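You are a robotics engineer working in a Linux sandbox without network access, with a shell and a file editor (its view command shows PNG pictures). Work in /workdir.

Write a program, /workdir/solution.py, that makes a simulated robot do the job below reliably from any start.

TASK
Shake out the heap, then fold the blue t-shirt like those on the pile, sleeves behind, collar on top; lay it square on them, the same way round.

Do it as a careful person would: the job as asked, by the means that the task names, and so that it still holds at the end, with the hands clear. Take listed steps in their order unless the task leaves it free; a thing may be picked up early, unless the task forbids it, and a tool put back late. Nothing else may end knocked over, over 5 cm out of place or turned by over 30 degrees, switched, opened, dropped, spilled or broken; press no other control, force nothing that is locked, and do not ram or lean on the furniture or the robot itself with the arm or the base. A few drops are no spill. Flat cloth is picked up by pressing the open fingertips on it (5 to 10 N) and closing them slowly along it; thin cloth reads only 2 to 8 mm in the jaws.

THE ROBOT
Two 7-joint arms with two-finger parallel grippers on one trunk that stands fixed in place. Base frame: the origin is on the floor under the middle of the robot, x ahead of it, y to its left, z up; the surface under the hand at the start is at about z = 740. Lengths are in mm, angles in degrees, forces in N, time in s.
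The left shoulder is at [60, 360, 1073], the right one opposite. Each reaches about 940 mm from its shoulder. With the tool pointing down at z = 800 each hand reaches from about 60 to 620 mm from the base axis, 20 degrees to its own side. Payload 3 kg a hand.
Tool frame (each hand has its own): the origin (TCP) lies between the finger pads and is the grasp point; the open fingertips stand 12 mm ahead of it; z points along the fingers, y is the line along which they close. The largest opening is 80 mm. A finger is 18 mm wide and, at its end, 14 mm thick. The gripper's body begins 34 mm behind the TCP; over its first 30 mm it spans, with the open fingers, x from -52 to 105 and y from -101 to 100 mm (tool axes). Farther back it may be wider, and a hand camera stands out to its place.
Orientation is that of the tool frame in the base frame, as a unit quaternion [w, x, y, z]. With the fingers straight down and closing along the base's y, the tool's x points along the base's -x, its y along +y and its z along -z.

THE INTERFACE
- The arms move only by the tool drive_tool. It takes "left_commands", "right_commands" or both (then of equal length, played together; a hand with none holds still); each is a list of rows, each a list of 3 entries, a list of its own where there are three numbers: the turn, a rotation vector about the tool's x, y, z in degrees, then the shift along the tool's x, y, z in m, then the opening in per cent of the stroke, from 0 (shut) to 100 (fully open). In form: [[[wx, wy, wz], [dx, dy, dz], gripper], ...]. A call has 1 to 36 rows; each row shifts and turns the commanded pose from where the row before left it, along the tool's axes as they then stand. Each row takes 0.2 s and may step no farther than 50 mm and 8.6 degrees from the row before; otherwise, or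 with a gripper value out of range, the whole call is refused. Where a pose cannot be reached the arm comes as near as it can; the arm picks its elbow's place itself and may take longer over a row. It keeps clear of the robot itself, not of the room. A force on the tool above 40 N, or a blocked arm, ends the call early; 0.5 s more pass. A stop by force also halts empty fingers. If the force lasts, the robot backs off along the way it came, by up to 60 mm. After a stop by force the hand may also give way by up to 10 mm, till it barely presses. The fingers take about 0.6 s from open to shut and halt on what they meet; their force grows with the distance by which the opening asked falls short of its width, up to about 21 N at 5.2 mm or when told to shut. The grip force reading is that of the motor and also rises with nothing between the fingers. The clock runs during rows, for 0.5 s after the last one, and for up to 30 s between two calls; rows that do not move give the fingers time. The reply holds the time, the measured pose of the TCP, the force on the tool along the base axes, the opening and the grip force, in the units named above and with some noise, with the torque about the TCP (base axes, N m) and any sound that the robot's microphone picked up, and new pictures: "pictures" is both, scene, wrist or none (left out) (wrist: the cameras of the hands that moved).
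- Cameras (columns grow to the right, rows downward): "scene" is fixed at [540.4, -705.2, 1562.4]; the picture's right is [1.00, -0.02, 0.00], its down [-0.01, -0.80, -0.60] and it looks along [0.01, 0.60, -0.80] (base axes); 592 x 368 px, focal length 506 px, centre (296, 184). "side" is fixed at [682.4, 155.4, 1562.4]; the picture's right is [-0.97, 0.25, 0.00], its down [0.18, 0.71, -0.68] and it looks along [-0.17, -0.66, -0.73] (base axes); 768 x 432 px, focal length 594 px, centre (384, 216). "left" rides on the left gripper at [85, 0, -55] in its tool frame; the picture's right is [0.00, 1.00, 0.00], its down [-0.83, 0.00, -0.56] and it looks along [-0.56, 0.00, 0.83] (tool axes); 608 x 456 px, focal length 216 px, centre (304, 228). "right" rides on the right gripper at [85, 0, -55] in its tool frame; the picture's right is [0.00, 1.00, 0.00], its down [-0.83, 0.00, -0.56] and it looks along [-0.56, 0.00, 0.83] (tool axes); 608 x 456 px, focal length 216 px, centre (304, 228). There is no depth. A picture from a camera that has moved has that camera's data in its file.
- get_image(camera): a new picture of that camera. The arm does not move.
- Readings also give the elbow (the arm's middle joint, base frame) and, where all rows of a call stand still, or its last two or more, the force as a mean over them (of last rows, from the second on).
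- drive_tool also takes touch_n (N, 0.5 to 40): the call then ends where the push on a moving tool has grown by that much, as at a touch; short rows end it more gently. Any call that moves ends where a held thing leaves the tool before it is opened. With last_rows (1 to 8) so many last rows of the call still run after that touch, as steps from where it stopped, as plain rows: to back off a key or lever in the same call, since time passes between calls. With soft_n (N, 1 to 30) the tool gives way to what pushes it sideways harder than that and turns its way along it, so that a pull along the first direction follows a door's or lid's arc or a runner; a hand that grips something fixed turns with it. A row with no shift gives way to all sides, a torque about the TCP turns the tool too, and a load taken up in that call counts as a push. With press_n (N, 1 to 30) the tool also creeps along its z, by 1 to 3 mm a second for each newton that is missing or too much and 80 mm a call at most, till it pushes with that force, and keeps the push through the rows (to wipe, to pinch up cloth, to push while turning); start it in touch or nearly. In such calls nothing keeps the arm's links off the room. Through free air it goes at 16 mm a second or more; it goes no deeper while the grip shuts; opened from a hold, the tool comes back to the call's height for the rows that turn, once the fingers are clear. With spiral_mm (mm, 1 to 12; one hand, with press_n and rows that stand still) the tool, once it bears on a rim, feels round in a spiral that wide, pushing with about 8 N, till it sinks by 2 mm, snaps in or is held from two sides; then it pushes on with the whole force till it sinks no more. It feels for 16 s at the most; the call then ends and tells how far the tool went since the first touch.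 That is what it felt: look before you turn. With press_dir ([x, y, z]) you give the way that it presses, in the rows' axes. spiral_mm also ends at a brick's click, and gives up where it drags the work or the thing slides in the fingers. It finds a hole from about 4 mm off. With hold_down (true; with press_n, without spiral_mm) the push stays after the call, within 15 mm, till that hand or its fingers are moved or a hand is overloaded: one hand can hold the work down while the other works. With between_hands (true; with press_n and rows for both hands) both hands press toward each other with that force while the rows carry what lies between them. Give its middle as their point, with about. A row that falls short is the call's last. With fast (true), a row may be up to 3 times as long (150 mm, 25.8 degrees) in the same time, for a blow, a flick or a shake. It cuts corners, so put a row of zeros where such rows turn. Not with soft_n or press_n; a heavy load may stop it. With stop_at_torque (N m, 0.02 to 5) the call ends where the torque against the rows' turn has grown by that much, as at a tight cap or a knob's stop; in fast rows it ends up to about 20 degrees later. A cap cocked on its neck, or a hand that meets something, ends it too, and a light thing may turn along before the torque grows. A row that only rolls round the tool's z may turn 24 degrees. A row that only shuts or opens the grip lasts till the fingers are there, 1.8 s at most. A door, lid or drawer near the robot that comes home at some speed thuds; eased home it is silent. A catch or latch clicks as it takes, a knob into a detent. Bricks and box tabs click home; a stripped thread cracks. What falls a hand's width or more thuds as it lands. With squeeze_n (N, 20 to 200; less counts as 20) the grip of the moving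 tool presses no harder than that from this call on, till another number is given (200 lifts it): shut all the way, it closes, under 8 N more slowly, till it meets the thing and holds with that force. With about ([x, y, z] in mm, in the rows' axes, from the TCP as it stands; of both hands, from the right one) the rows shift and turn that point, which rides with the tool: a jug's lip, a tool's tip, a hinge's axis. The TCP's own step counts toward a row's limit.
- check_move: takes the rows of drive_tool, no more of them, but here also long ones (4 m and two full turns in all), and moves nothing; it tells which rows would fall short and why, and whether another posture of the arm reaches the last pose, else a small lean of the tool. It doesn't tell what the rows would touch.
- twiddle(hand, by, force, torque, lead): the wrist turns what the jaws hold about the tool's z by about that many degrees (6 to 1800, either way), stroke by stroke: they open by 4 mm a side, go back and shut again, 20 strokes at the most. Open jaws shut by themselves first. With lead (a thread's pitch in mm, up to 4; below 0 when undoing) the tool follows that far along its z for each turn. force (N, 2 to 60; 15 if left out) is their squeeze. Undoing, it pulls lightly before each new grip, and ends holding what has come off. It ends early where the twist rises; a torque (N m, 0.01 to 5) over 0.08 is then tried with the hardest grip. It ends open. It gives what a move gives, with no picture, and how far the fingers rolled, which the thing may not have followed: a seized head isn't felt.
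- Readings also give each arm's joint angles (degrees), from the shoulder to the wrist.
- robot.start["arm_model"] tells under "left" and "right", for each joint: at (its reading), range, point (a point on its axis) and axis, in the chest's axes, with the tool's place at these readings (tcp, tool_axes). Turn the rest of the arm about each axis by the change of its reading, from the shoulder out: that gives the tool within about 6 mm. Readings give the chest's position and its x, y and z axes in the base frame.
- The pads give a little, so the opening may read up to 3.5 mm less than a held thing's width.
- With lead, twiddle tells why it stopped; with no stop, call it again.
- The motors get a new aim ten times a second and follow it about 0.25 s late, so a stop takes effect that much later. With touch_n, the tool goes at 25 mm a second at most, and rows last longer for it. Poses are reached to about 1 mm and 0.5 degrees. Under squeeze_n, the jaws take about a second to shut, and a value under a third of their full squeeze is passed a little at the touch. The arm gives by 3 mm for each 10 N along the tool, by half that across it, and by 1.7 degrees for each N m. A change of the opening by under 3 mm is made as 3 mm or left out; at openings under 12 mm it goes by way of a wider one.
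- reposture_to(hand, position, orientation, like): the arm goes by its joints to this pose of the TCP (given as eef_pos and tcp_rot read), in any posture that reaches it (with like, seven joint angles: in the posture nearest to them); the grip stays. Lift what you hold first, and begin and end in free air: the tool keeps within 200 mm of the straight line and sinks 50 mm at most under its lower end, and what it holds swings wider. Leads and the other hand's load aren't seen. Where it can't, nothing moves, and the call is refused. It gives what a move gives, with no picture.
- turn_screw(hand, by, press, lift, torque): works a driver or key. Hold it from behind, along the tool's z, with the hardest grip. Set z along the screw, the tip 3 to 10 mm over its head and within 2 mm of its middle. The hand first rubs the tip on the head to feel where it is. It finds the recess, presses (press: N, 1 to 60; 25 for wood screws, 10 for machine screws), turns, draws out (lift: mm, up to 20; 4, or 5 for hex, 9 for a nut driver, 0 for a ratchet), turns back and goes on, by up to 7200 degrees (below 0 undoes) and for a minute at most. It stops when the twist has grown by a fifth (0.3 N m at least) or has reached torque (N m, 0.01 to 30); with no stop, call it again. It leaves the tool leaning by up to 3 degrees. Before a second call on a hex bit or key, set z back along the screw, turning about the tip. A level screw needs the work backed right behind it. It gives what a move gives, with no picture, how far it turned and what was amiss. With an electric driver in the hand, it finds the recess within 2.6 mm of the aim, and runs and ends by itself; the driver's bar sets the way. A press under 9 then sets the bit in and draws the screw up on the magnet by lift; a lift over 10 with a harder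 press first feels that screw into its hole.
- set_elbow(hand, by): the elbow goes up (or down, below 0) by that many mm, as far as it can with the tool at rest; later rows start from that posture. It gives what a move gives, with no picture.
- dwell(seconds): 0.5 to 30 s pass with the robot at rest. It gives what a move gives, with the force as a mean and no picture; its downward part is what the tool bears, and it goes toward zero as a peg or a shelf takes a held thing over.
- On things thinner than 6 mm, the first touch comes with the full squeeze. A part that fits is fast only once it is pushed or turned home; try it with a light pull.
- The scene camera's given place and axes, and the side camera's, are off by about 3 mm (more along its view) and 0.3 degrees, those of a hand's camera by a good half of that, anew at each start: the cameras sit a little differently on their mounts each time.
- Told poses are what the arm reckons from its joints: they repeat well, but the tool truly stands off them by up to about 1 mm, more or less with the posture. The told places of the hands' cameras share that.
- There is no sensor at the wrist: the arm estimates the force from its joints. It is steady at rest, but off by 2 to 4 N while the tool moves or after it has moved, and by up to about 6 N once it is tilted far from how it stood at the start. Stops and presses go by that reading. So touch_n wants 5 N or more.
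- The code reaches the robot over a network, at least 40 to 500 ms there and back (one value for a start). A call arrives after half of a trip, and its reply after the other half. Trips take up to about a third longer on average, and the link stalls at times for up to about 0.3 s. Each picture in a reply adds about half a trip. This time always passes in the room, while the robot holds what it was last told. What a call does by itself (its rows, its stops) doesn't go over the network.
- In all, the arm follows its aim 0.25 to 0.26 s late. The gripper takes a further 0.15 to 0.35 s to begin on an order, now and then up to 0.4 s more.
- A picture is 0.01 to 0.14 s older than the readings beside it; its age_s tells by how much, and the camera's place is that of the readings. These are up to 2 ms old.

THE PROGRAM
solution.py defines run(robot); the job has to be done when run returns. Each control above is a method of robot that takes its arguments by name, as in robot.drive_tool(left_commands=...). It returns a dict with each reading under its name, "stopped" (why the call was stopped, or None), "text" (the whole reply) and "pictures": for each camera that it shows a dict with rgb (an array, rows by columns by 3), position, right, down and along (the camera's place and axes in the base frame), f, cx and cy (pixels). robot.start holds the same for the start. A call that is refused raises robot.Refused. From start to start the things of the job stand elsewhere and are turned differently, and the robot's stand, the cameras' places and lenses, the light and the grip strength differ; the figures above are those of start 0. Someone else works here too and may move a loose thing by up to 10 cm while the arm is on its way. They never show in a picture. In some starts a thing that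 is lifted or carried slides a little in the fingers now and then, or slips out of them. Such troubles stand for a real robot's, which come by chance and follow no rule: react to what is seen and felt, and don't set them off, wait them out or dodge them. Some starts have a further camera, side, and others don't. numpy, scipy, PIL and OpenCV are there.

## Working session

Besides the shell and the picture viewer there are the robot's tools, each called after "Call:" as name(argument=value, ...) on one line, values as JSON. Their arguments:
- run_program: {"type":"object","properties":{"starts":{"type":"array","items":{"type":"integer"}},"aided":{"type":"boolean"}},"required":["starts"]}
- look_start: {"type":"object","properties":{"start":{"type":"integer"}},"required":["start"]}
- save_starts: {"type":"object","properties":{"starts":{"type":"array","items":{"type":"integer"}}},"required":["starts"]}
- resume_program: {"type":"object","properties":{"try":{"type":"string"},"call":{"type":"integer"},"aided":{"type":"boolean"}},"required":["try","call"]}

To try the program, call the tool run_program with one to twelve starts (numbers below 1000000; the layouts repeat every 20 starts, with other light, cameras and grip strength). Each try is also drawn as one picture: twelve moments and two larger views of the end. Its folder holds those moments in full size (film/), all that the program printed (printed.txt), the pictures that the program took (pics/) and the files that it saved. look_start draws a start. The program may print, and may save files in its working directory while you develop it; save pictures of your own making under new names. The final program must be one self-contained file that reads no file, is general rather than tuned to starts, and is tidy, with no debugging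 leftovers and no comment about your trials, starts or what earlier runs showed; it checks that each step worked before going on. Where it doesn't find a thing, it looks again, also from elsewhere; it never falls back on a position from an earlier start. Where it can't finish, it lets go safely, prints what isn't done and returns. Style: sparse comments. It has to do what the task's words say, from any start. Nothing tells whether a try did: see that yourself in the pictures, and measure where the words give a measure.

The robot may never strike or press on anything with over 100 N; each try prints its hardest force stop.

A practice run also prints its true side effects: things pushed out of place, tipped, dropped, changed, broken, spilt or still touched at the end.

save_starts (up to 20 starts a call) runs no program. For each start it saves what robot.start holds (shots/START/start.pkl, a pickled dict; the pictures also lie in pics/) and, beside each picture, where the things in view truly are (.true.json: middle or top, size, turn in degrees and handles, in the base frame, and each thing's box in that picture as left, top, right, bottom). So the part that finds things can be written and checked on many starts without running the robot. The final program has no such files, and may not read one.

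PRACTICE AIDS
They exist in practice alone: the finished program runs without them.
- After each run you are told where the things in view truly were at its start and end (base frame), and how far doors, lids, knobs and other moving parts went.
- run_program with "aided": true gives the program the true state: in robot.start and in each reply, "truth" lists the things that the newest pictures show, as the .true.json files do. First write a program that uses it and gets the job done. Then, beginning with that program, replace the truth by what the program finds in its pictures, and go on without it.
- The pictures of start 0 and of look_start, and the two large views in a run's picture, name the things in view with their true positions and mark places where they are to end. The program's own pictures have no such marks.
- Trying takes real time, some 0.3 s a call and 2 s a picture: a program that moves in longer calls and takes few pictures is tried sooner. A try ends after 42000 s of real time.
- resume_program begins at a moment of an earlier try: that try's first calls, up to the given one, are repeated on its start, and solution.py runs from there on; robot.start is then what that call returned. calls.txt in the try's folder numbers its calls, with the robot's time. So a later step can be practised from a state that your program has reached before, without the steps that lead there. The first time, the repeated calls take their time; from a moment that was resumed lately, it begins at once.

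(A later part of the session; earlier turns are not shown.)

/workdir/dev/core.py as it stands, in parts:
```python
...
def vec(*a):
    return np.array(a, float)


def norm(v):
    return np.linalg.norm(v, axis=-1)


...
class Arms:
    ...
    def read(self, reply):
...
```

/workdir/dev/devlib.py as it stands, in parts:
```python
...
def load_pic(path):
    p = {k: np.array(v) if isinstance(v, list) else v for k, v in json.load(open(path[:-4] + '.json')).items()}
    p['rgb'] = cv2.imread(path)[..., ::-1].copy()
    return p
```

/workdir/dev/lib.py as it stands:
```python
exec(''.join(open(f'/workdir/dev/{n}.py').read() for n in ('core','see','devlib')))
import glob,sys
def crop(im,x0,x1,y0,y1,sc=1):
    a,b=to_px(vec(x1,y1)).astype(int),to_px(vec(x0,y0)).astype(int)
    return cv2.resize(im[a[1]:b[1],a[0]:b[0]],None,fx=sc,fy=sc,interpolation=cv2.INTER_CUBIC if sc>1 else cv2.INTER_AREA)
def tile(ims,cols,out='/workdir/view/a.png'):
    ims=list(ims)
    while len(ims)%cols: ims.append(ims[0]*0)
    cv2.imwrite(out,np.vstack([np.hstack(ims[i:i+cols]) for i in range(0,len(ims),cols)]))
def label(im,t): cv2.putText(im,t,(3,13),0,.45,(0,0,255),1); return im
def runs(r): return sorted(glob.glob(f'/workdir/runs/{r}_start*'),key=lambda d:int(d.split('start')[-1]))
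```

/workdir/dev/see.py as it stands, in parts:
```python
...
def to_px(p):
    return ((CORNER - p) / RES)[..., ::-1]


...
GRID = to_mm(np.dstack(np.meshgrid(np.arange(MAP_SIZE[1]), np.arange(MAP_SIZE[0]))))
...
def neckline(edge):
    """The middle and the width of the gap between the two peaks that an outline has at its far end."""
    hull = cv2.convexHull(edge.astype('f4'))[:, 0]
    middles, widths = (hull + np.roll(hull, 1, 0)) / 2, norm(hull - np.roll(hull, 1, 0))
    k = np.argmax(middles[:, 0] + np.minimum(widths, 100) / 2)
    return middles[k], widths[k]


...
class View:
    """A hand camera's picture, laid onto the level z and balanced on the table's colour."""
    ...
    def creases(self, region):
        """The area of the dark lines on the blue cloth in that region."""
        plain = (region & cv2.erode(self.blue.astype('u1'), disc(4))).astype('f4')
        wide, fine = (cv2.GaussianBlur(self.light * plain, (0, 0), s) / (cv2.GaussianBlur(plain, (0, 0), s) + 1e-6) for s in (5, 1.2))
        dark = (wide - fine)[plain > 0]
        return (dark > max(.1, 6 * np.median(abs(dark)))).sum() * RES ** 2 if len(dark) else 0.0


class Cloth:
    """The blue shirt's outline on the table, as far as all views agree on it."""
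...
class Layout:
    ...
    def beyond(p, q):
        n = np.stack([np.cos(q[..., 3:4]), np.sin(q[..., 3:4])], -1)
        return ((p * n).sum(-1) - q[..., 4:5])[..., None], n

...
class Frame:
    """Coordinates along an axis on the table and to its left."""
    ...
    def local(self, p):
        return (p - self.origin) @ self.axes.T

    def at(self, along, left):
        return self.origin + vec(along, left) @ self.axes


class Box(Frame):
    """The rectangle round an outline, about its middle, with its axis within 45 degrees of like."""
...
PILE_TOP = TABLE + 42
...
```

Call:
run_program(starts=[511203,522844,533465,544128,555749,566393,577015,588659,601282,612936,623566,634174], aided=false)

```text
start 511203: the program ran to its end; ended at 345 s after 99 calls; force stops 0; side effects: none; picture: runs/020_start511203/film.png
truly, at the start (base frame, mm): blue t-shirt middle [647.0, -259.0, 772.0], its own corners (two of the hem, then the upper outer ends) [[726.0, -255.0, 741.0], [654.0, -264.0, 741.0], [598.0, -161.0, 741.0], [702.0, -336.0, 741.0]], the middle of its top edge [563.0, -237.0, 745.0], 21% lying open; folded pink t-shirt middle [589.0, 163.0, 771.0], turned -88.0 degrees; folded yellow t-shirt middle [592.0, 164.0, 750.0], turned -89.0 degrees
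truly, at the end (base frame, mm): blue t-shirt middle [562.0, 159.0, 798.0], its own corners (two of the hem, then the upper outer ends) [[636.0, 207.0, 790.0], [615.0, 138.0, 798.0], [574.0, 178.0, 789.0], [590.0, 119.0, 801.0]], the middle of its top edge [697.0, 171.0, 783.0], 28% lying open; folded pink t-shirt middle [589.0, 163.0, 771.0], turned -88.0 degrees; folded yellow t-shirt middle [592.0, 164.0, 750.0], turned -89.0 degrees

start 522844: the program ran to its end; ended at 254 s after 82 calls; force stops 0; side effects: none; picture: runs/020_start522844/film.png
truly, at the start (base frame, mm): blue t-shirt middle [650.0, -313.0, 775.0], its own corners (two of the hem, then the upper outer ends) [[643.0, -357.0, 741.0], [623.0, -307.0, 742.0], [640.0, -197.0, 741.0], [708.0, -353.0, 741.0]], the middle of its top edge [651.0, -283.0, 796.0], 18% lying open; folded pink t-shirt middle [597.0, 127.0, 771.0], turned -85.0 degrees; folded yellow t-shirt middle [601.0, 131.0, 750.0], turned -86.0 degrees; washing basket middle [879.0, 92.0, 770.0], turned -87.0 degrees
truly, at the end (base frame, mm): blue t-shirt middle [584.0, 121.0, 797.0], its own corners (two of the hem, then the upper outer ends) [[677.0, 153.0, 794.0], [669.0, 105.0, 791.0], [621.0, 142.0, 804.0], [601.0, 85.0, 809.0]], the middle of its top edge [703.0, 137.0, 783.0], 27% lying open; folded pink t-shirt middle [597.0, 127.0, 771.0], turned -85.0 degrees; folded yellow t-shirt middle [601.0, 131.0, 750.0], turned -86.0 degrees; washing basket middle [879.0, 92.0, 770.0], turned -87.0 degrees

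start 533465: the program ran to its end; ended at 427 s after 135 calls; force stops 0; side effects: none; picture: runs/020_start533465/film.png
truly, at the start (base frame, mm): blue t-shirt middle [653.0, -291.0, 772.0], its own corners (two of the hem, then the upper outer ends) [[574.0, -295.0, 741.0], [646.0, -286.0, 741.0], [702.0, -389.0, 741.0], [598.0, -214.0, 741.0]], the middle of its top edge [737.0, -313.0, 745.0], 20% lying open; folded pink t-shirt middle [601.0, 90.0, 771.0], turned -81.0 degrees; folded yellow t-shirt middle [604.0, 97.0, 750.0], turned -82.0 degrees; washing basket middle [897.0, 90.0, 770.0], turned -85.0 degrees
truly, at the end (base frame, mm): blue t-shirt middle [588.0, 90.0, 797.0], its own corners (two of the hem, then the upper outer ends) [[677.0, 153.0, 783.0], [679.0, 61.0, 794.0], [595.0, 88.0, 795.0], [630.0, 87.0, 806.0]], the middle of its top edge [703.0, 103.0, 783.0], 29% lying open; folded pink t-shirt middle [601.0, 90.0, 771.0], turned -81.0 degrees; folded yellow t-shirt middle [604.0, 97.0, 750.0], turned -82.0 degrees

start 544128: the program ran to its end; ended at 713 s after 228 calls; force stops 0; side effects: none; picture: runs/020_start544128/film.png
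truly, at the start (base frame, mm): blue t-shirt middle [650.0, -313.0, 775.0], its own corners (two of the hem, then the upper outer ends) [[643.0, -357.0, 741.0], [623.0, -307.0, 742.0], [640.0, -197.0, 741.0], [708.0, -353.0, 741.0]], the middle of its top edge [651.0, -283.0, 796.0], 18% lying open; folded pink t-shirt middle [628.0, 79.0, 771.0], turned -82.0 degrees; folded yellow t-shirt middle [632.0, 85.0, 750.0], turned -83.0 degrees
truly, at the end (base frame, mm): blue t-shirt middle [617.0, 76.0, 796.0], its own corners (two of the hem, then the upper outer ends) [[704.0, 200.0, 758.0], [700.0, 24.0, 789.0], [611.0, 83.0, 787.0], [625.0, 72.0, 795.0]], the middle of its top edge [733.0, 77.0, 783.0], 29% lying open; folded pink t-shirt middle [628.0, 79.0, 771.0], turned -82.0 degrees; folded yellow t-shirt middle [632.0, 85.0, 750.0], turned -83.0 degrees; washing basket middle [891.0, 92.0, 770.0], turned -90.0 degrees

start 555749: the program ran to its end; ended at 1250 s after 392 calls; force stops 0; side effects: none; picture: runs/020_start555749/film.png
truly, at the start (base frame, mm): blue t-shirt middle [653.0, -291.0, 772.0], its own corners (two of the hem, then the upper outer ends) [[574.0, -295.0, 741.0], [646.0, -286.0, 741.0], [702.0, -389.0, 741.0], [598.0, -214.0, 741.0]], the middle of its top edge [737.0, -313.0, 745.0], 20% lying open; folded pink t-shirt middle [617.0, 133.0, 771.0], turned -79.0 degrees; folded yellow t-shirt middle [620.0, 140.0, 750.0], turned -80.0 degrees; washing basket middle [892.0, 116.0, 770.0], turned -91.0 degrees
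truly, at the end (base frame, mm): blue t-shirt middle [599.0, 132.0, 799.0], its own corners (two of the hem, then the upper outer ends) [[673.0, 208.0, 783.0], [662.0, 116.0, 785.0], [671.0, 125.0, 802.0], [605.0, 152.0, 795.0]], the middle of its top edge [712.0, 162.0, 783.0], 27% lying open; folded pink t-shirt middle [618.0, 133.0, 771.0], turned -79.0 degrees; folded yellow t-shirt middle [621.0, 140.0, 750.0], turned -80.0 degrees; washing basket middle [892.0, 116.0, 770.0], turned -91.0 degrees

start 566393: the program ran to its end; ended at 465 s after 154 calls; force stops 0; side effects: none; picture: runs/020_start566393/film.png
truly, at the start (base frame, mm): blue t-shirt middle [647.0, -309.0, 772.0], its own corners (two of the hem, then the upper outer ends) [[726.0, -305.0, 741.0], [654.0, -314.0, 741.0], [598.0, -211.0, 741.0], [702.0, -386.0, 741.0]], the middle of its top edge [563.0, -287.0, 745.0], 21% lying open; folded pink t-shirt middle [624.0, 120.0, 771.0], turned -114.0 degrees; folded yellow t-shirt middle [624.0, 124.0, 750.0], turned -115.0 degrees; washing basket middle [908.0, 80.0, 770.0], turned -90.0 degrees
truly, at the end (base frame, mm): blue t-shirt middle [605.0, 127.0, 797.0], its own corners (two of the hem, then the upper outer ends) [[718.0, 128.0, 789.0], [634.0, 42.0, 783.0], [630.0, 146.0, 786.0], [629.0, 85.0, 809.0]], the middle of its top edge [722.0, 79.0, 783.0], 29% lying open; folded pink t-shirt middle [624.0, 120.0, 771.0], turned -114.0 degrees; folded yellow t-shirt middle [624.0, 124.0, 750.0], turned -115.0 degrees; washing basket middle [908.0, 80.0, 770.0], turned -90.0 degrees

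start 577015: the program ran to its end; ended at 922 s after 271 calls; force stops 0; side effects: none; picture: runs/020_start577015/film.png
truly, at the start (base frame, mm): blue t-shirt middle [650.0, -263.0, 775.0], its own corners (two of the hem, then the upper outer ends) [[643.0, -307.0, 741.0], [623.0, -257.0, 742.0], [640.0, -147.0, 741.0], [708.0, -303.0, 741.0]], the middle of its top edge [651.0, -233.0, 796.0], 18% lying open; folded pink t-shirt middle [624.0, 167.0, 771.0], turned -112.0 degrees; folded yellow t-shirt middle [624.0, 169.0, 750.0], turned -113.0 degrees; washing basket middle [904.0, 167.0, 770.0], turned -88.0 degrees
truly, at the end (base frame, mm): blue t-shirt middle [608.0, 179.0, 798.0], its own corners (two of the hem, then the upper outer ends) [[678.0, 174.0, 796.0], [628.0, 105.0, 783.0], [634.0, 125.0, 798.0], [635.0, 203.0, 795.0]], the middle of its top edge [728.0, 135.0, 783.0], 28% lying open; folded pink t-shirt middle [624.0, 167.0, 771.0], turned -112.0 degrees; folded yellow t-shirt middle [624.0, 169.0, 750.0], turned -113.0 degrees; washing basket middle [904.0, 167.0, 770.0], turned -88.0 degrees

start 588659: the program ran to its end; ended at 365 s after 115 calls; force stops 0; side effects: none; picture: runs/020_start588659/film.png
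truly, at the start (base frame, mm): blue t-shirt middle [653.0, -191.0, 772.0], its own corners (two of the hem, then the upper outer ends) [[574.0, -195.0, 741.0], [646.0, -186.0, 741.0], [702.0, -289.0, 741.0], [598.0, -114.0, 741.0]], the middle of its top edge [737.0, -213.0, 745.0], 20% lying open; folded pink t-shirt middle [613.0, 211.0, 771.0], turned -100.0 degrees; folded yellow t-shirt middle [614.0, 205.0, 750.0], turned -101.0 degrees
truly, at the end (base frame, mm): blue t-shirt middle [593.0, 217.0, 797.0], its own corners (two of the hem, then the upper outer ends) [[683.0, 228.0, 788.0], [649.0, 188.0, 784.0], [606.0, 239.0, 798.0], [616.0, 221.0, 814.0]], the middle of its top edge [716.0, 199.0, 783.0], 29% lying open; folded pink t-shirt middle [613.0, 211.0, 771.0], turned -100.0 degrees; folded yellow t-shirt middle [614.0, 205.0, 750.0], turned -101.0 degrees; washing basket middle [905.0, 193.0, 770.0], turned -93.0 degrees

start 601282: the program ran to its end; ended at 642 s after 198 calls; force stops 0; side effects: none; picture: runs/020_start601282/film.png
truly, at the start (base frame, mm): blue t-shirt middle [647.0, -309.0, 772.0], its own corners (two of the hem, then the upper outer ends) [[726.0, -305.0, 741.0], [654.0, -314.0, 741.0], [598.0, -211.0, 741.0], [702.0, -386.0, 741.0]], the middle of its top edge [563.0, -287.0, 745.0], 21% lying open; folded pink t-shirt middle [588.0, 101.0, 771.0], turned -83.0 degrees; folded yellow t-shirt middle [592.0, 107.0, 750.0], turned -84.0 degrees
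truly, at the end (base frame, mm): blue t-shirt middle [568.0, 90.0, 796.0], its own corners (two of the hem, then the upper outer ends) [[641.0, 121.0, 801.0], [650.0, 55.0, 788.0], [560.0, 126.0, 798.0], [601.0, 59.0, 810.0]], the middle of its top edge [696.0, 113.0, 783.0], 28% lying open; folded pink t-shirt middle [588.0, 101.0, 771.0], turned -83.0 degrees; folded yellow t-shirt middle [592.0, 107.0, 750.0], turned -84.0 degrees

start 612936: the program ran to its end; ended at 722 s after 232 calls; force stops 1, the hardest at 52 N; side effects: none; picture: runs/020_start612936/film.png
truly, at the start (base frame, mm): blue t-shirt middle [650.0, -313.0, 775.0], its own corners (two of the hem, then the upper outer ends) [[643.0, -357.0, 741.0], [623.0, -307.0, 742.0], [640.0, -197.0, 741.0], [708.0, -353.0, 741.0]], the middle of its top edge [651.0, -283.0, 796.0], 18% lying open; folded pink t-shirt middle [596.0, 108.0, 771.0], turned -60.0 degrees; folded yellow t-shirt middle [597.0, 106.0, 750.0], turned -61.0 degrees
truly, at the end (base frame, mm): blue t-shirt middle [580.0, 97.0, 798.0], its own corners (two of the hem, then the upper outer ends) [[640.0, 186.0, 792.0], [664.0, 104.0, 794.0], [647.0, 84.0, 798.0], [595.0, 111.0, 789.0]], the middle of its top edge [672.0, 158.0, 783.0], 27% lying open; folded pink t-shirt middle [596.0, 108.0, 771.0], turned -60.0 degrees; folded yellow t-shirt middle [597.0, 106.0, 750.0], turned -61.0 degrees; washing basket middle [880.0, 101.0, 770.0], turned -87.0 degrees

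start 623566: the program ran to its end; ended at 357 s after 117 calls; force stops 0; side effects: none; picture: runs/020_start623566/film.png
truly, at the start (base frame, mm): blue t-shirt middle [650.0, -287.0, 775.0], its own corners (two of the hem, then the upper outer ends) [[657.0, -243.0, 741.0], [677.0, -293.0, 742.0], [659.0, -403.0, 741.0], [592.0, -247.0, 741.0]], the middle of its top edge [649.0, -317.0, 796.0], 19% lying open; folded pink t-shirt middle [598.0, 113.0, 771.0], turned -100.0 degrees; folded yellow t-shirt middle [599.0, 107.0, 750.0], turned -101.0 degrees
truly, at the end (base frame, mm): blue t-shirt middle [582.0, 118.0, 797.0], its own corners (two of the hem, then the upper outer ends) [[699.0, 198.0, 791.0], [640.0, 71.0, 798.0], [624.0, 135.0, 798.0], [615.0, 151.0, 795.0]], the middle of its top edge [694.0, 105.0, 784.0], 28% lying open; folded pink t-shirt middle [598.0, 113.0, 771.0], turned -100.0 degrees; folded yellow t-shirt middle [599.0, 107.0, 750.0], turned -101.0 degrees; washing basket middle [889.0, 110.0, 770.0], turned -83.0 degrees

start 634174: the program ran to its end; ended at 2032 s after 573 calls; force stops 1, the hardest at 59 N; side effects: none; picture: runs/020_start634174/film.png
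truly, at the start (base frame, mm): blue t-shirt middle [650.0, -313.0, 775.0], its own corners (two of the hem, then the upper outer ends) [[643.0, -357.0, 741.0], [623.0, -307.0, 742.0], [640.0, -197.0, 741.0], [708.0, -353.0, 741.0]], the middle of its top edge [651.0, -283.0, 796.0], 18% lying open; folded pink t-shirt middle [626.0, 113.0, 771.0], turned -99.0 degrees; folded yellow t-shirt middle [628.0, 106.0, 750.0], turned -100.0 degrees
truly, at the end (base frame, mm): blue t-shirt middle [611.0, 115.0, 796.0], its own corners (two of the hem, then the upper outer ends) [[724.0, 185.0, 783.0], [669.0, 33.0, 792.0], [644.0, 153.0, 787.0], [643.0, 81.0, 803.0]], the middle of its top edge [726.0, 89.0, 783.0], 29% lying open; folded pink t-shirt middle [628.0, 113.0, 771.0], turned -99.0 degrees; folded yellow t-shirt middle [628.0, 106.0, 750.0], turned -100.0 degrees; washing basket middle [895.0, 91.0, 770.0], turned -90.0 degrees
```

```bash
cd /workdir && cmp solution.py dev/final_020.py && python3 dev/judge.py 020
```

```text
511203 size [241. 182.] beyond far/left/near/right [ 3.  0.  9. -3.] turn -0.1 bulge 3 collar 4 
522844 size [227. 185.] beyond far/left/near/right [ 1.  0. -3.  7.] turn -0.9 bulge 9 collar 6 
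533465 size [224. 202.] beyond far/left/near/right [-5. 12. -2.  8.] turn 1.4 bulge 4 collar -9 
544128 size [215. 201.] beyond far/left/near/right [-6. 14. -8.  9.] turn 0.9 bulge 6 collar -15 
555749 size [226. 185.] beyond far/left/near/right [-7.  3.  4. -2.] turn 0.1 bulge 4 collar 9 
566393 size [233. 192.] beyond far/left/near/right [-2.  8.  6. -1.] turn 1.4 bulge 3 collar -3 
577015 size [237. 184.] beyond far/left/near/right [ 6.  9.  2. -7.] turn 0.2 bulge 4 collar 1 
588659 size [232. 194.] beyond far/left/near/right [ 2. 12.  3.  1.] turn 3.6 bulge 4 collar -7 
601282 size [237. 185.] beyond far/left/near/right [ 2. -6.  8.  6.] turn 2.5 bulge 3 collar 1 
612936 size [221. 188.] beyond far/left/near/right [-16.  -3.   7.   8.] turn 1.0 bulge 4 collar 6 
623566 size [230. 187.] beyond far/left/near/right [-8. 14.  7. -1.] turn 4.7 bulge 5 collar -5 
634174 size [230. 199.] beyond far/left/near/right [-2. 13.  2.  9.] turn 0.5 bulge 6 collar -11 
```

View /workdir/view/a.png

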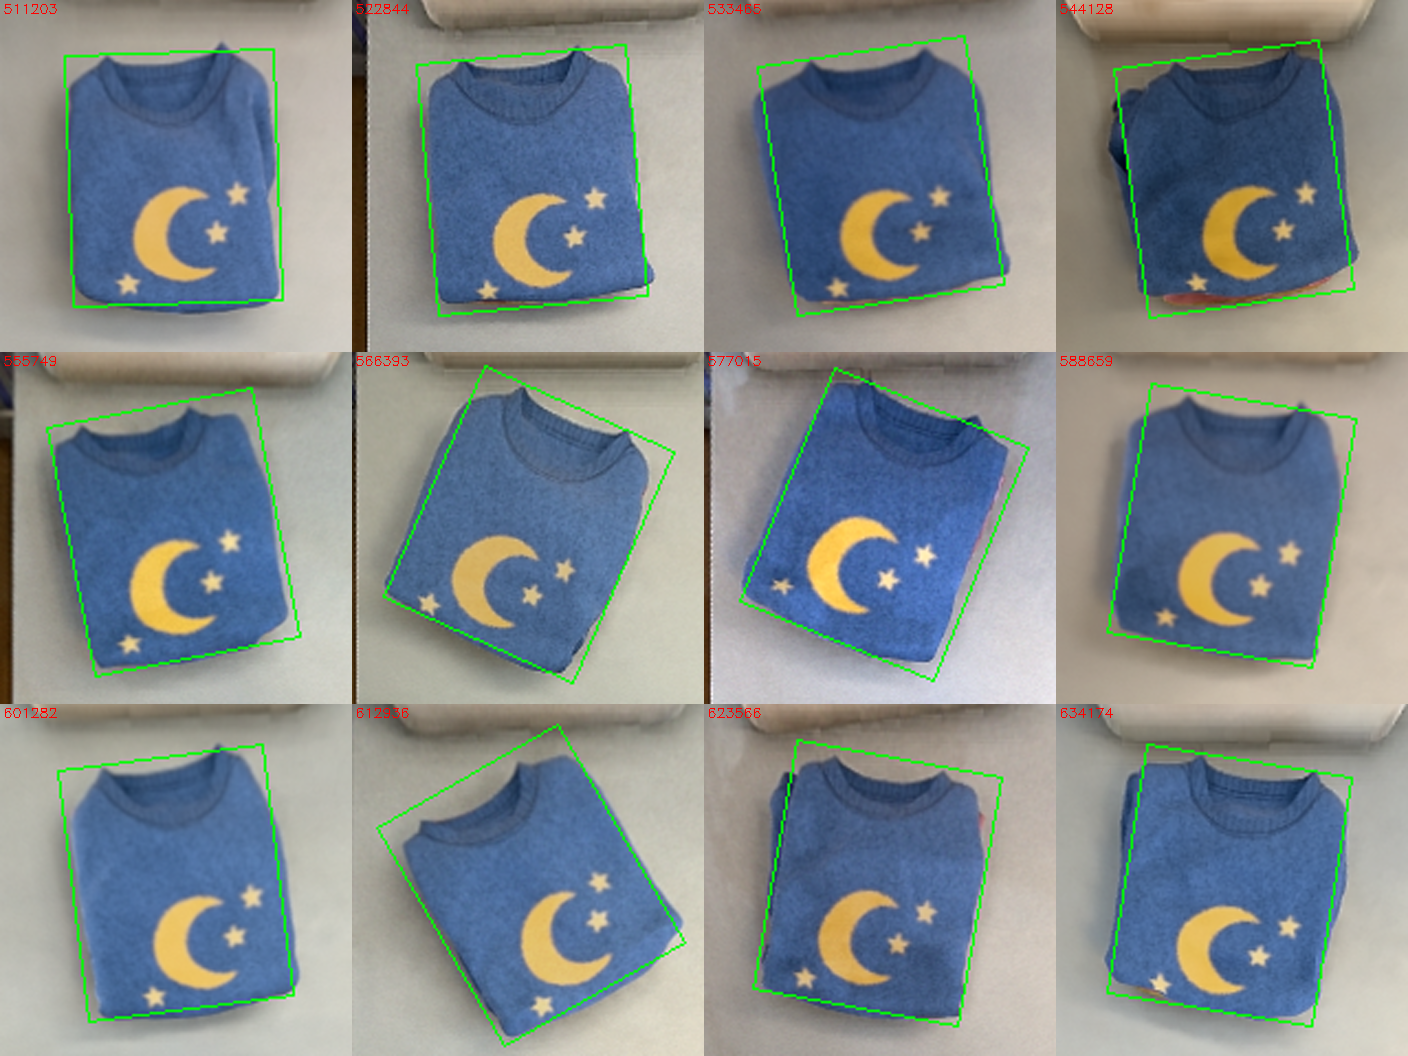

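```bash
cd /workdir && cat dev/story.py; python3 dev/t_stage.py 020; python3 dev/t_crease2.py 020 | awk '{printf "%s:%s:%s/%s  ", substr($1,10), substr($2,1,3), $3, $4}'; ls -la --time-style=full-iso runs/020_start634174/*.* runs/020_start522844/film.png
```

```text
"""story.py DIR : every overview picture of a try"""
exec(open('/workdir/dev/lib.py').read())
ims=[]
for name in sys.argv[1:]:
  d='/workdir/runs/'+name
  for f in sorted(glob.glob(d+'/pics/*right.png')):
    p=load_pic(f); n=int(os.path.basename(f)[:3])
    if p['position'][2]<1220 or not os.path.exists(f.replace('right.png','left.png')): continue
    a,b=View(p),View(load_pic(f.replace('right.png','left.png')),770)
    g=lambda v:np.clip(v.rgb*(200/np.percentile(v.rgb[v.seen],80)),0,255).astype('u1')[...,::-1]
    im=np.where((GRID[...,1]>-20)[...,None]&b.seen[...,None],g(b),g(a))
    ims.append(label(crop(im,200,780,-600,300,.5),name[-3:]+' #%d'%n))
tile(ims,8)
134 0_566393 hemL 154 87 87 91 91 | hemR 157 147 147 45 43 | mid 104 71
148 0_577015 hemL 159 57 63 71 69 | hemR 160 164 164 79 79 | mid 91 89
150 0_588659 hemL 158 78 80 82 82 | hemR 160 156 156 66 68 | mid 102 84
154 0_522844 hemL 152 80 80 84 84 | hemR 158 148 148 70 70 | mid 94 88
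154 0_555749 hemL 161 75 77 83 85 | hemR 159 161 163 65 69 | mid 81 100
154 0_612936 hemL 157 77 77 81 81 | hemR 161 157 157 73 73 | mid 88 94
154 0_623566 hemL 159 87 91 93 93 | hemR 159 147 147 61 61 | mid 84 96
156 0_511203 hemL 154 88 90 100 100 | hemR 156 146 146 56 56 | mid 109 69
156 0_533465 hemL 155 75 75 85 85 | hemR 157 153 153 71 71 | mid 96 94
156 0_555749 hemL 160 74 76 86 86 | hemR 160 154 154 70 70 | mid 92 92
158 0_544128 hemL 159 83 83 93 95 | hemR 157 147 147 65 63 | mid 109 81
164 0_555749 hemL 159 87 89 93 93 | hemR 159 151 151 71 71 | mid 97 91
166 0_544128 hemL 155 85 83 99 101 | hemR 154 142 142 65 65 | mid 99 91
166 0_634174 hemL 159 79 83 89 91 | hemR 158 158 158 76 75 | mid 103 83
166 0_634174 hemL 154 72 74 88 88 | hemR 162 164 164 88 78 | mid 105 79
169 0_634174 hemL 153 79 79 89 89 | hemR 160 152 152 86 80 | mid 105 82
170 0_601282 hemL 156 84 86 92 94 | hemR 162 156 156 86 76 | mid 112 71
172 0_634174 hemL 161 87 89 89 89 | hemR 161 159 159 85 83 | mid 92 94
174 0_577015 hemL 162 68 70 94 94 | hemR 160 152 152 78 80 | mid 89 95
511203:131:60.0/0.084  522844:110:0.0/0.076  533465:173:20.0/0.08  544128:128:188.0/0.123  544128:138:488.0/0.13  544128:276:52.0/0.141  555749:128:244.0/0.103  555749:142:424.0/0.13  555749:293:216.0/0.091  555749:448:0.0/0.076  566393:194:0.0/0.069  577015:123:0.0/0.083  577015:322:12.0/0.092  588659:149:0.0/0.07  601282:112:244.0/0.08  601282:241:0.0/0.065  612936:116:264.0/0.089  612936:279:0.0/0.071  623566:152:44.0/0.114  634174:110:0.0/0.12  634174:121:0.0/0.117  634174:274:0.0/0.094  634174:292:24.0/0.098  634174:409:316.0/0.136  634174:420:336.0/0.137  634174:445:0.0/nan  -rw-r--r-- 1 agent agent 1505245 1970-01-01 00:00:00.000000000 +0000 runs/020_start522844/film.png
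-rw-r--r-- 1 agent agent   13342 1970-01-01 00:00:00.000000000 +0000 runs/020_start634174/calls.txt
-rw-r--r-- 1 agent agent 1623362 1970-01-01 00:00:00.000000000 +0000 runs/020_start634174/film.png
-rw-r--r-- 1 agent agent       0 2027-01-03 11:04:09.991289612 +0000 runs/020_start634174/printed.txt
-rw-r--r-- 1 agent agent   44830 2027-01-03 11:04:09.607052689 +0000 runs/020_start634174/solution.py
numpy/_core/fromnumeric.py:3860: RuntimeWarning: Mean of empty slice.
  return _methods._mean(a, axis=axis, dtype=dtype,
numpy/_core/_methods.py:144: RuntimeWarning: invalid value encountered in divide
  ret = ret.dtype.type(ret / rcount)
Traceback (most recent call last):
  File "/workdir/dev/t_crease2.py", line 21, in <module>
    o=box.origin.round(-1); ims.append(np.vstack([label(crop(i,o[0]-135,o[0]+135,o[1]-120,o[1]+120,1.25),d.split('start')[-1]) for i in (im,im2)]))
                                                        ~~~~^^^^^^^^^^^^^^^^^^^^^^^^^^^^^^^^^^^^^^^^^^^^
  File "<string>", line 5, in crop
cv2.error: OpenCV(4.12.0) /io/opencv/modules/imgproc/src/resize.cpp:4208: error: (-215:Assertion failed) !ssize.empty() in function 'resize'
```

View /workdir/view/a.png

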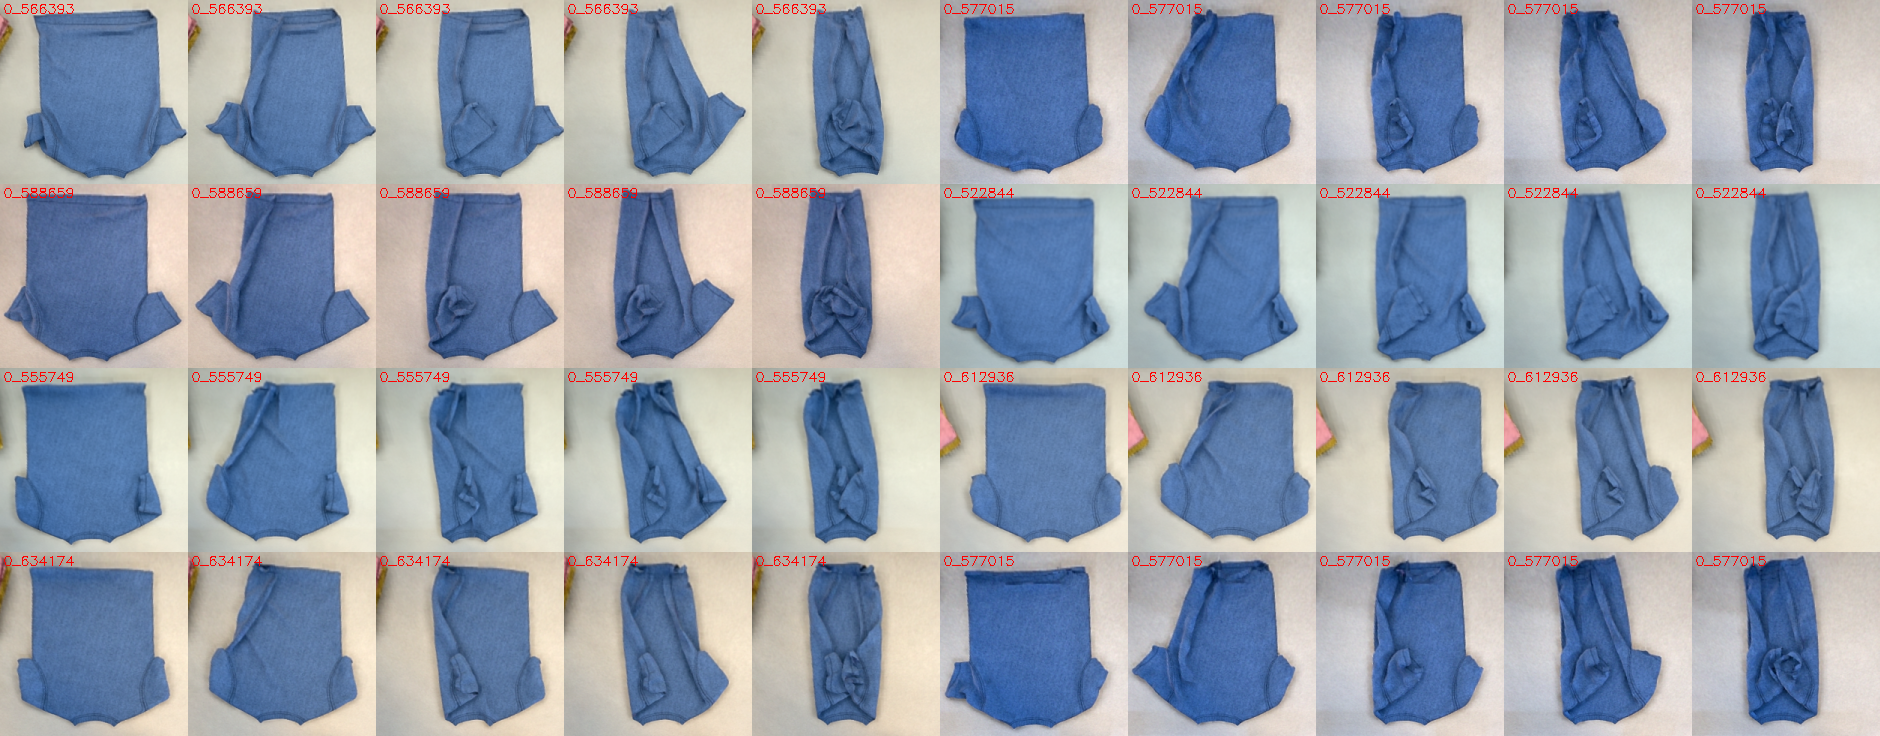

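```bash
cd /workdir && cat > dev/t_attempts.py <<'E'
"""t_attempts.py RUN [all] : flat, strip, half and result of each attempt that reached the pile"""
exec(open('/workdir/dev/lib.py').read())
os.chdir('/tmp')
ims=[]
g=lambda v:np.clip(v.rgb*(225/np.percentile(v.rgb[v.seen],80)),0,255).astype('u1')[...,::-1].copy()
for d in runs(sys.argv[1]):
    n=int(d.split('start')[-1])
    t=[x for x in json.load(open(f'/workdir/shots/{n%20}/pics/000_left.true.json'))['things'] if 'pink' in x['name']][0]
    pile=Frame(vec(*t['centre'][:2]),t['yaw']+90); size=vec(229,189)
    over=[]; fs=sorted(glob.glob(d+'/pics/*left.png')+glob.glob(d+'/pics/*right.png'))
    for f in fs:
        p=load_pic(f)
        if f.endswith('right.png'):
            if p['position'][2]>1220:
                try:
                    c=Cloth(View(p,750))
                    if c.centre[1]<-100: over.append(c)
                except Exception: pass
            continue
        if abs(p['position'][2]-1135)>6 or len(over)<6: continue
        view=View(p,PILE_TOP+10)
        try: cloth=Cloth(view); box=Box(cloth.edge,pile.angle)
        except Exception: continue
        if norm(cloth.centre-pile.origin)>70: continue
        q=pile.local(cloth.edge); beyond=np.array([q.max(0),-q.min(0)])-size/2; neck,w=neckline(box.local(cloth.edge))
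        cr=view.creases((cloth.distance<-6)&(box.local(GRID)[...,0]<box.size[0]/2-75))
        last=f==[x for x in fs if x.endswith('left.png')][-1]
        hb=Box(over[-1].edge,0)
        print(n,os.path.basename(f)[:3],'OK ' if last else 'REJ',box.size.round(),beyond.ravel().round(),'turn %.0f bulge %.0f collar %.0f/%.0f crease %d'%(box.angle-pile.angle,box.bulge,neck[1],w,cr),'half',hb.size.round(),round(hb.bulge))
        if not last or 'all' in sys.argv:
            im=g(view); cv2.polylines(im,[to_px(np.array([pile.at(*(size/2*c)) for c in ((1,1),(1,-1),(-1,-1),(-1,1))])).round().astype('i4')],True,(0,255,0),1)
            o=pile.origin.round(-1); y=over[-2].centre.round(-1)[1]; x=over[-1].centre.round(-1)[0]
            parts=[crop(g(over[-6]),250,750,y-250,y+250),crop(g(over[-2]),250,750,y-130,y+130),crop(g(over[-1]),x-150,x+150,y-130,y+130),crop(im,o[0]-150,o[0]+150,o[1]-140,o[1]+140)]
            ims.append(label(np.hstack([cv2.resize(a,(w,250),interpolation=cv2.INTER_CUBIC) for a,w in zip(parts,(250,130,216,234))]),f'{n} {os.path.basename(f)[:3]}'))
        over=[]
tile(ims,2)
E
python3 dev/t_attempts.py 020
```

```text
511203 131 OK  [241. 182.] [ 3.  0.  9. -3.] turn -0 bulge 3 collar 4/107 crease 60 half [222. 169.] 5
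522844 110 OK  [227. 185.] [ 1.  0. -3.  7.] turn -1 bulge 9 collar 6/103 crease 0 half [213. 174.] 12
533465 173 OK  [224. 202.] [-5. 12. -2.  8.] turn 1 bulge 4 collar -9/103 crease 20 half [213. 187.] 5
544128 128 REJ [223. 205.] [-13.  11.   3.  13.] turn 3 bulge 5 collar -13/103 crease 188 half [221. 186.] 11Traceback (most recent call last):
  File "/workdir/dev/t_attempts.py", line 33, in <module>
    parts=[crop(g(over[-6]),250,750,y-250,y+250),crop(g(over[-2]),250,750,y-130,y+130),crop(g(over[-1]),x-150,x+150,y-130,y+130),crop(im,o[0]-150,o[0]+150,o[1]-140,o[1]+140)]
                ~^^^^^^^^^^
  File "/workdir/dev/t_attempts.py", line 5, in <lambda>
    g=lambda v:np.clip(v.rgb*(225/np.percentile(v.rgb[v.seen],80)),0,255).astype('u1')[...,::-1].copy()
                       ^^^^^
AttributeError: 'Cloth' object has no attribute 'rgb'
```

View /workdir/view/a.png

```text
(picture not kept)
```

```bash
cd /workdir && sed -i -E 's/g\(over\[(-[0-9])\]\)/g(over[\1].views[0])/g' dev/t_attempts.py && python3 dev/t_attempts.py 020
```

```text
511203 131 OK  [241. 182.] [ 3.  0.  9. -3.] turn -0 bulge 3 collar 4/107 crease 60 half [222. 169.] 5
522844 110 OK  [227. 185.] [ 1.  0. -3.  7.] turn -1 bulge 9 collar 6/103 crease 0 half [213. 174.] 12
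533465 173 OK  [224. 202.] [-5. 12. -2.  8.] turn 1 bulge 4 collar -9/103 crease 20 half [213. 187.] 5
544128 128 REJ [223. 205.] [-13.  11.   3.  13.] turn 3 bulge 5 collar -13/103 crease 188 half [221. 186.] 11
544128 276 OK  [215. 201.] [-6. 14. -8.  9.] turn 1 bulge 6 collar -15/103 crease 52 half [219. 188.] 6
555749 128 REJ [225. 200.] [-8. 28.  4.  2.] turn 2 bulge 15 collar -15/100 crease 244 half [229. 201.] 5
555749 293 REJ [235. 194.] [-6. 14. 10.  6.] turn 4 bulge 4 collar -10/102 crease 216 half [231. 166.] 18
555749 448 OK  [226. 185.] [-7.  3.  4. -2.] turn 0 bulge 4 collar 9/100 crease 0 half [222. 173.] 13
566393 194 OK  [233. 192.] [-2.  8.  6. -1.] turn 1 bulge 3 collar -3/101 crease 0 half [227. 176.] 7
577015 123 REJ [234. 201.] [ 7. 25. -2. -1.] turn -0 bulge 9 collar -9/101 crease 0 half [235. 188.] 4
577015 322 OK  [237. 184.] [ 6.  9.  2. -7.] turn 0 bulge 4 collar 1/102 crease 12 half [231. 172.] 6
588659 149 OK  [232. 194.] [ 2. 12.  3.  1.] turn 4 bulge 4 collar -7/100 crease 0 half [227. 184.] 3
601282 112 REJ [235. 199.] [-7. -2.  8. 19.] turn 4 bulge 2 collar -11/103 crease 244 half [229. 181.] 16
601282 241 OK  [237. 185.] [ 2. -6.  8.  6.] turn 3 bulge 3 collar 1/104 crease 0 half [224. 175.] 6
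612936 116 REJ [233. 203.] [-5. 20.  5. 13.] turn 3 bulge 8 collar -19/101 crease 264 half [220. 186.] 9
612936 279 OK  [221. 188.] [-16.  -3.   7.   8.] turn 1 bulge 4 collar 6/99 crease 0 half [222. 179.] 8
623566 152 OK  [230. 187.] [-8. 14.  7. -1.] turn 5 bulge 5 collar -5/99 crease 44 half [223. 170.] 12
634174 110 REJ [230. 205.] [ 0. 22. -0.  4.] turn 4 bulge 1 collar 3/109 crease 0 half [219. 182.] 6
634174 274 REJ [234. 198.] [-6. 20.  7.  2.] turn 6 bulge 3 collar -18/103 crease 0 half [231. 175.] 14
634174 409 REJ [227. 218.] [-7. 19.  5. 25.] turn 1 bulge 9 collar -4/105 crease 316 half [218. 195.] 11
634174 637 OK  [230. 199.] [-2. 13.  2.  9.] turn 1 bulge 6 collar -11/103 crease 0 half [219. 179.] 8
```

View /workdir/view/a.png

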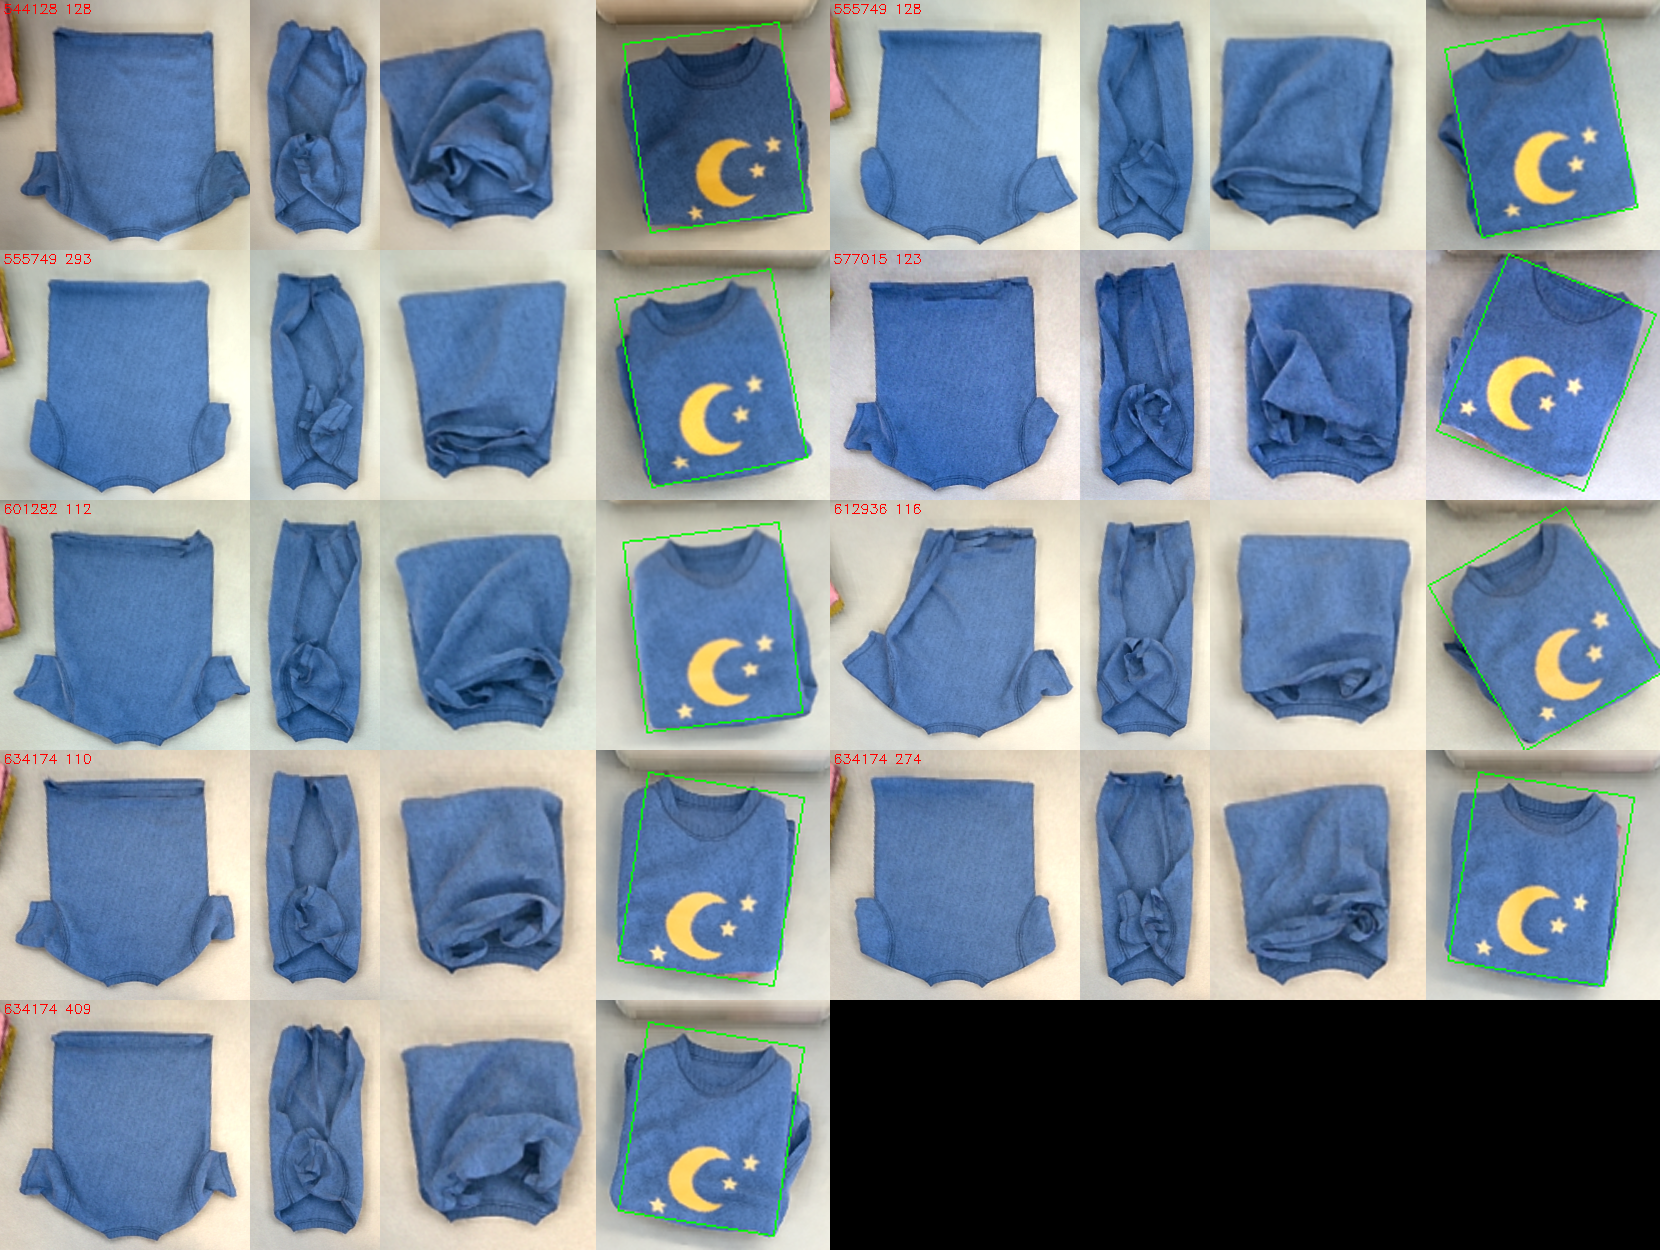

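```bash
cd /workdir && python3 dev/t_attempts.py 016 | cut -c1-110; python3 dev/story.py 020_start634174 020_start612936; sed -n '1,3p' runs/020_start612936/calls.txt; grep -v 'drive_tool' runs/020_start612936/calls.txt runs/020_start634174/calls.txt | head
```

```text
20481 327 OK  [232. 190.] [-2. -2.  5.  8.] turn 1 bulge 2 collar 4/104 crease 0 half [222. 182.] 12
31742 132 REJ [235. 201.] [10. 14. -3.  9.] turn -1 bulge 8 collar -40/104 crease 0 half [223. 181.] 4
31742 266 REJ [235. 167.] [ 1. -7.  6. -5.] turn 0 bulge 7 collar 4/97 crease 24 half [225. 159.] 9
31742 487 OK  [236. 192.] [10. 15.  5. -1.] turn 6 bulge 5 collar 9/105 crease 0 half [226. 174.] 5
45307 159 OK  [230. 177.] [-13.  -0.  11.   0.] turn -3 bulge 5 collar 13/100 crease 132 half [227. 168.] 5
58910 230 OK  [236. 181.] [-2. 13.  7. -8.] turn -4 bulge 9 collar 1/101 crease 12 half [226. 177.] 7
67232 120 OK  [233. 186.] [ 8.  4. -5.  0.] turn 1 bulge 5 collar -6/104 crease 0 half [213. 175.] 10
71554 114 OK  [234. 184.] [-6.  3. 17.  7.] turn -6 bulge 3 collar 4/103 crease 252 half [220. 178.] 12
88676 114 OK  [223. 187.] [-7.  7. -1.  4.] turn 3 bulge 3 collar -8/102 crease 0 half [213. 174.] 10
93018 118 OK  [236. 178.] [ 8. -7. -2.  0.] turn -0 bulge 2 collar 6/101 crease 0 half [220. 173.] 7
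104360 138 REJ [222. 178.] [-8.  6.  3. -1.] turn 5 bulge 7 collar 23/96 crease 16 half [222. 171.] 5
104360 368 OK  [220. 166.] [-7. -7.  1. -6.] turn 4 bulge 5 collar 3/104 crease 0 half [217. 160.] 4
215786 112 OK  [223. 173.] [  8.   9.  -7. -14.] turn 6 bulge 5 collar 6/104 crease 16 half [210. 165.] 2
326471 157 OK  [223. 170.] [-6. -5. -0. -6.] turn -0 bulge 5 collar 9/101 crease 0 half [221. 163.] 10
437997 153 OK  [226. 179.] [-5.  9.  5. -5.] turn 5 bulge 4 collar -1/100 crease 68 half [222. 168.] 10
1 2.2 s drive_tool
2 3.9 s drive_tool
3 8.6 s drive_tool
runs/020_start612936/calls.txt:147 443.8 s reposture_to
runs/020_start612936/calls.txt:159 476.5 s reposture_to
runs/020_start634174/calls.txt:140 489.1 s reposture_to
runs/020_start634174/calls.txt:365 1304.7 s reposture_to
runs/020_start634174/calls.txt:473 1672.5 s reposture_to
runs/020_start634174/calls.txt:503 1784.4 s reposture_to
```

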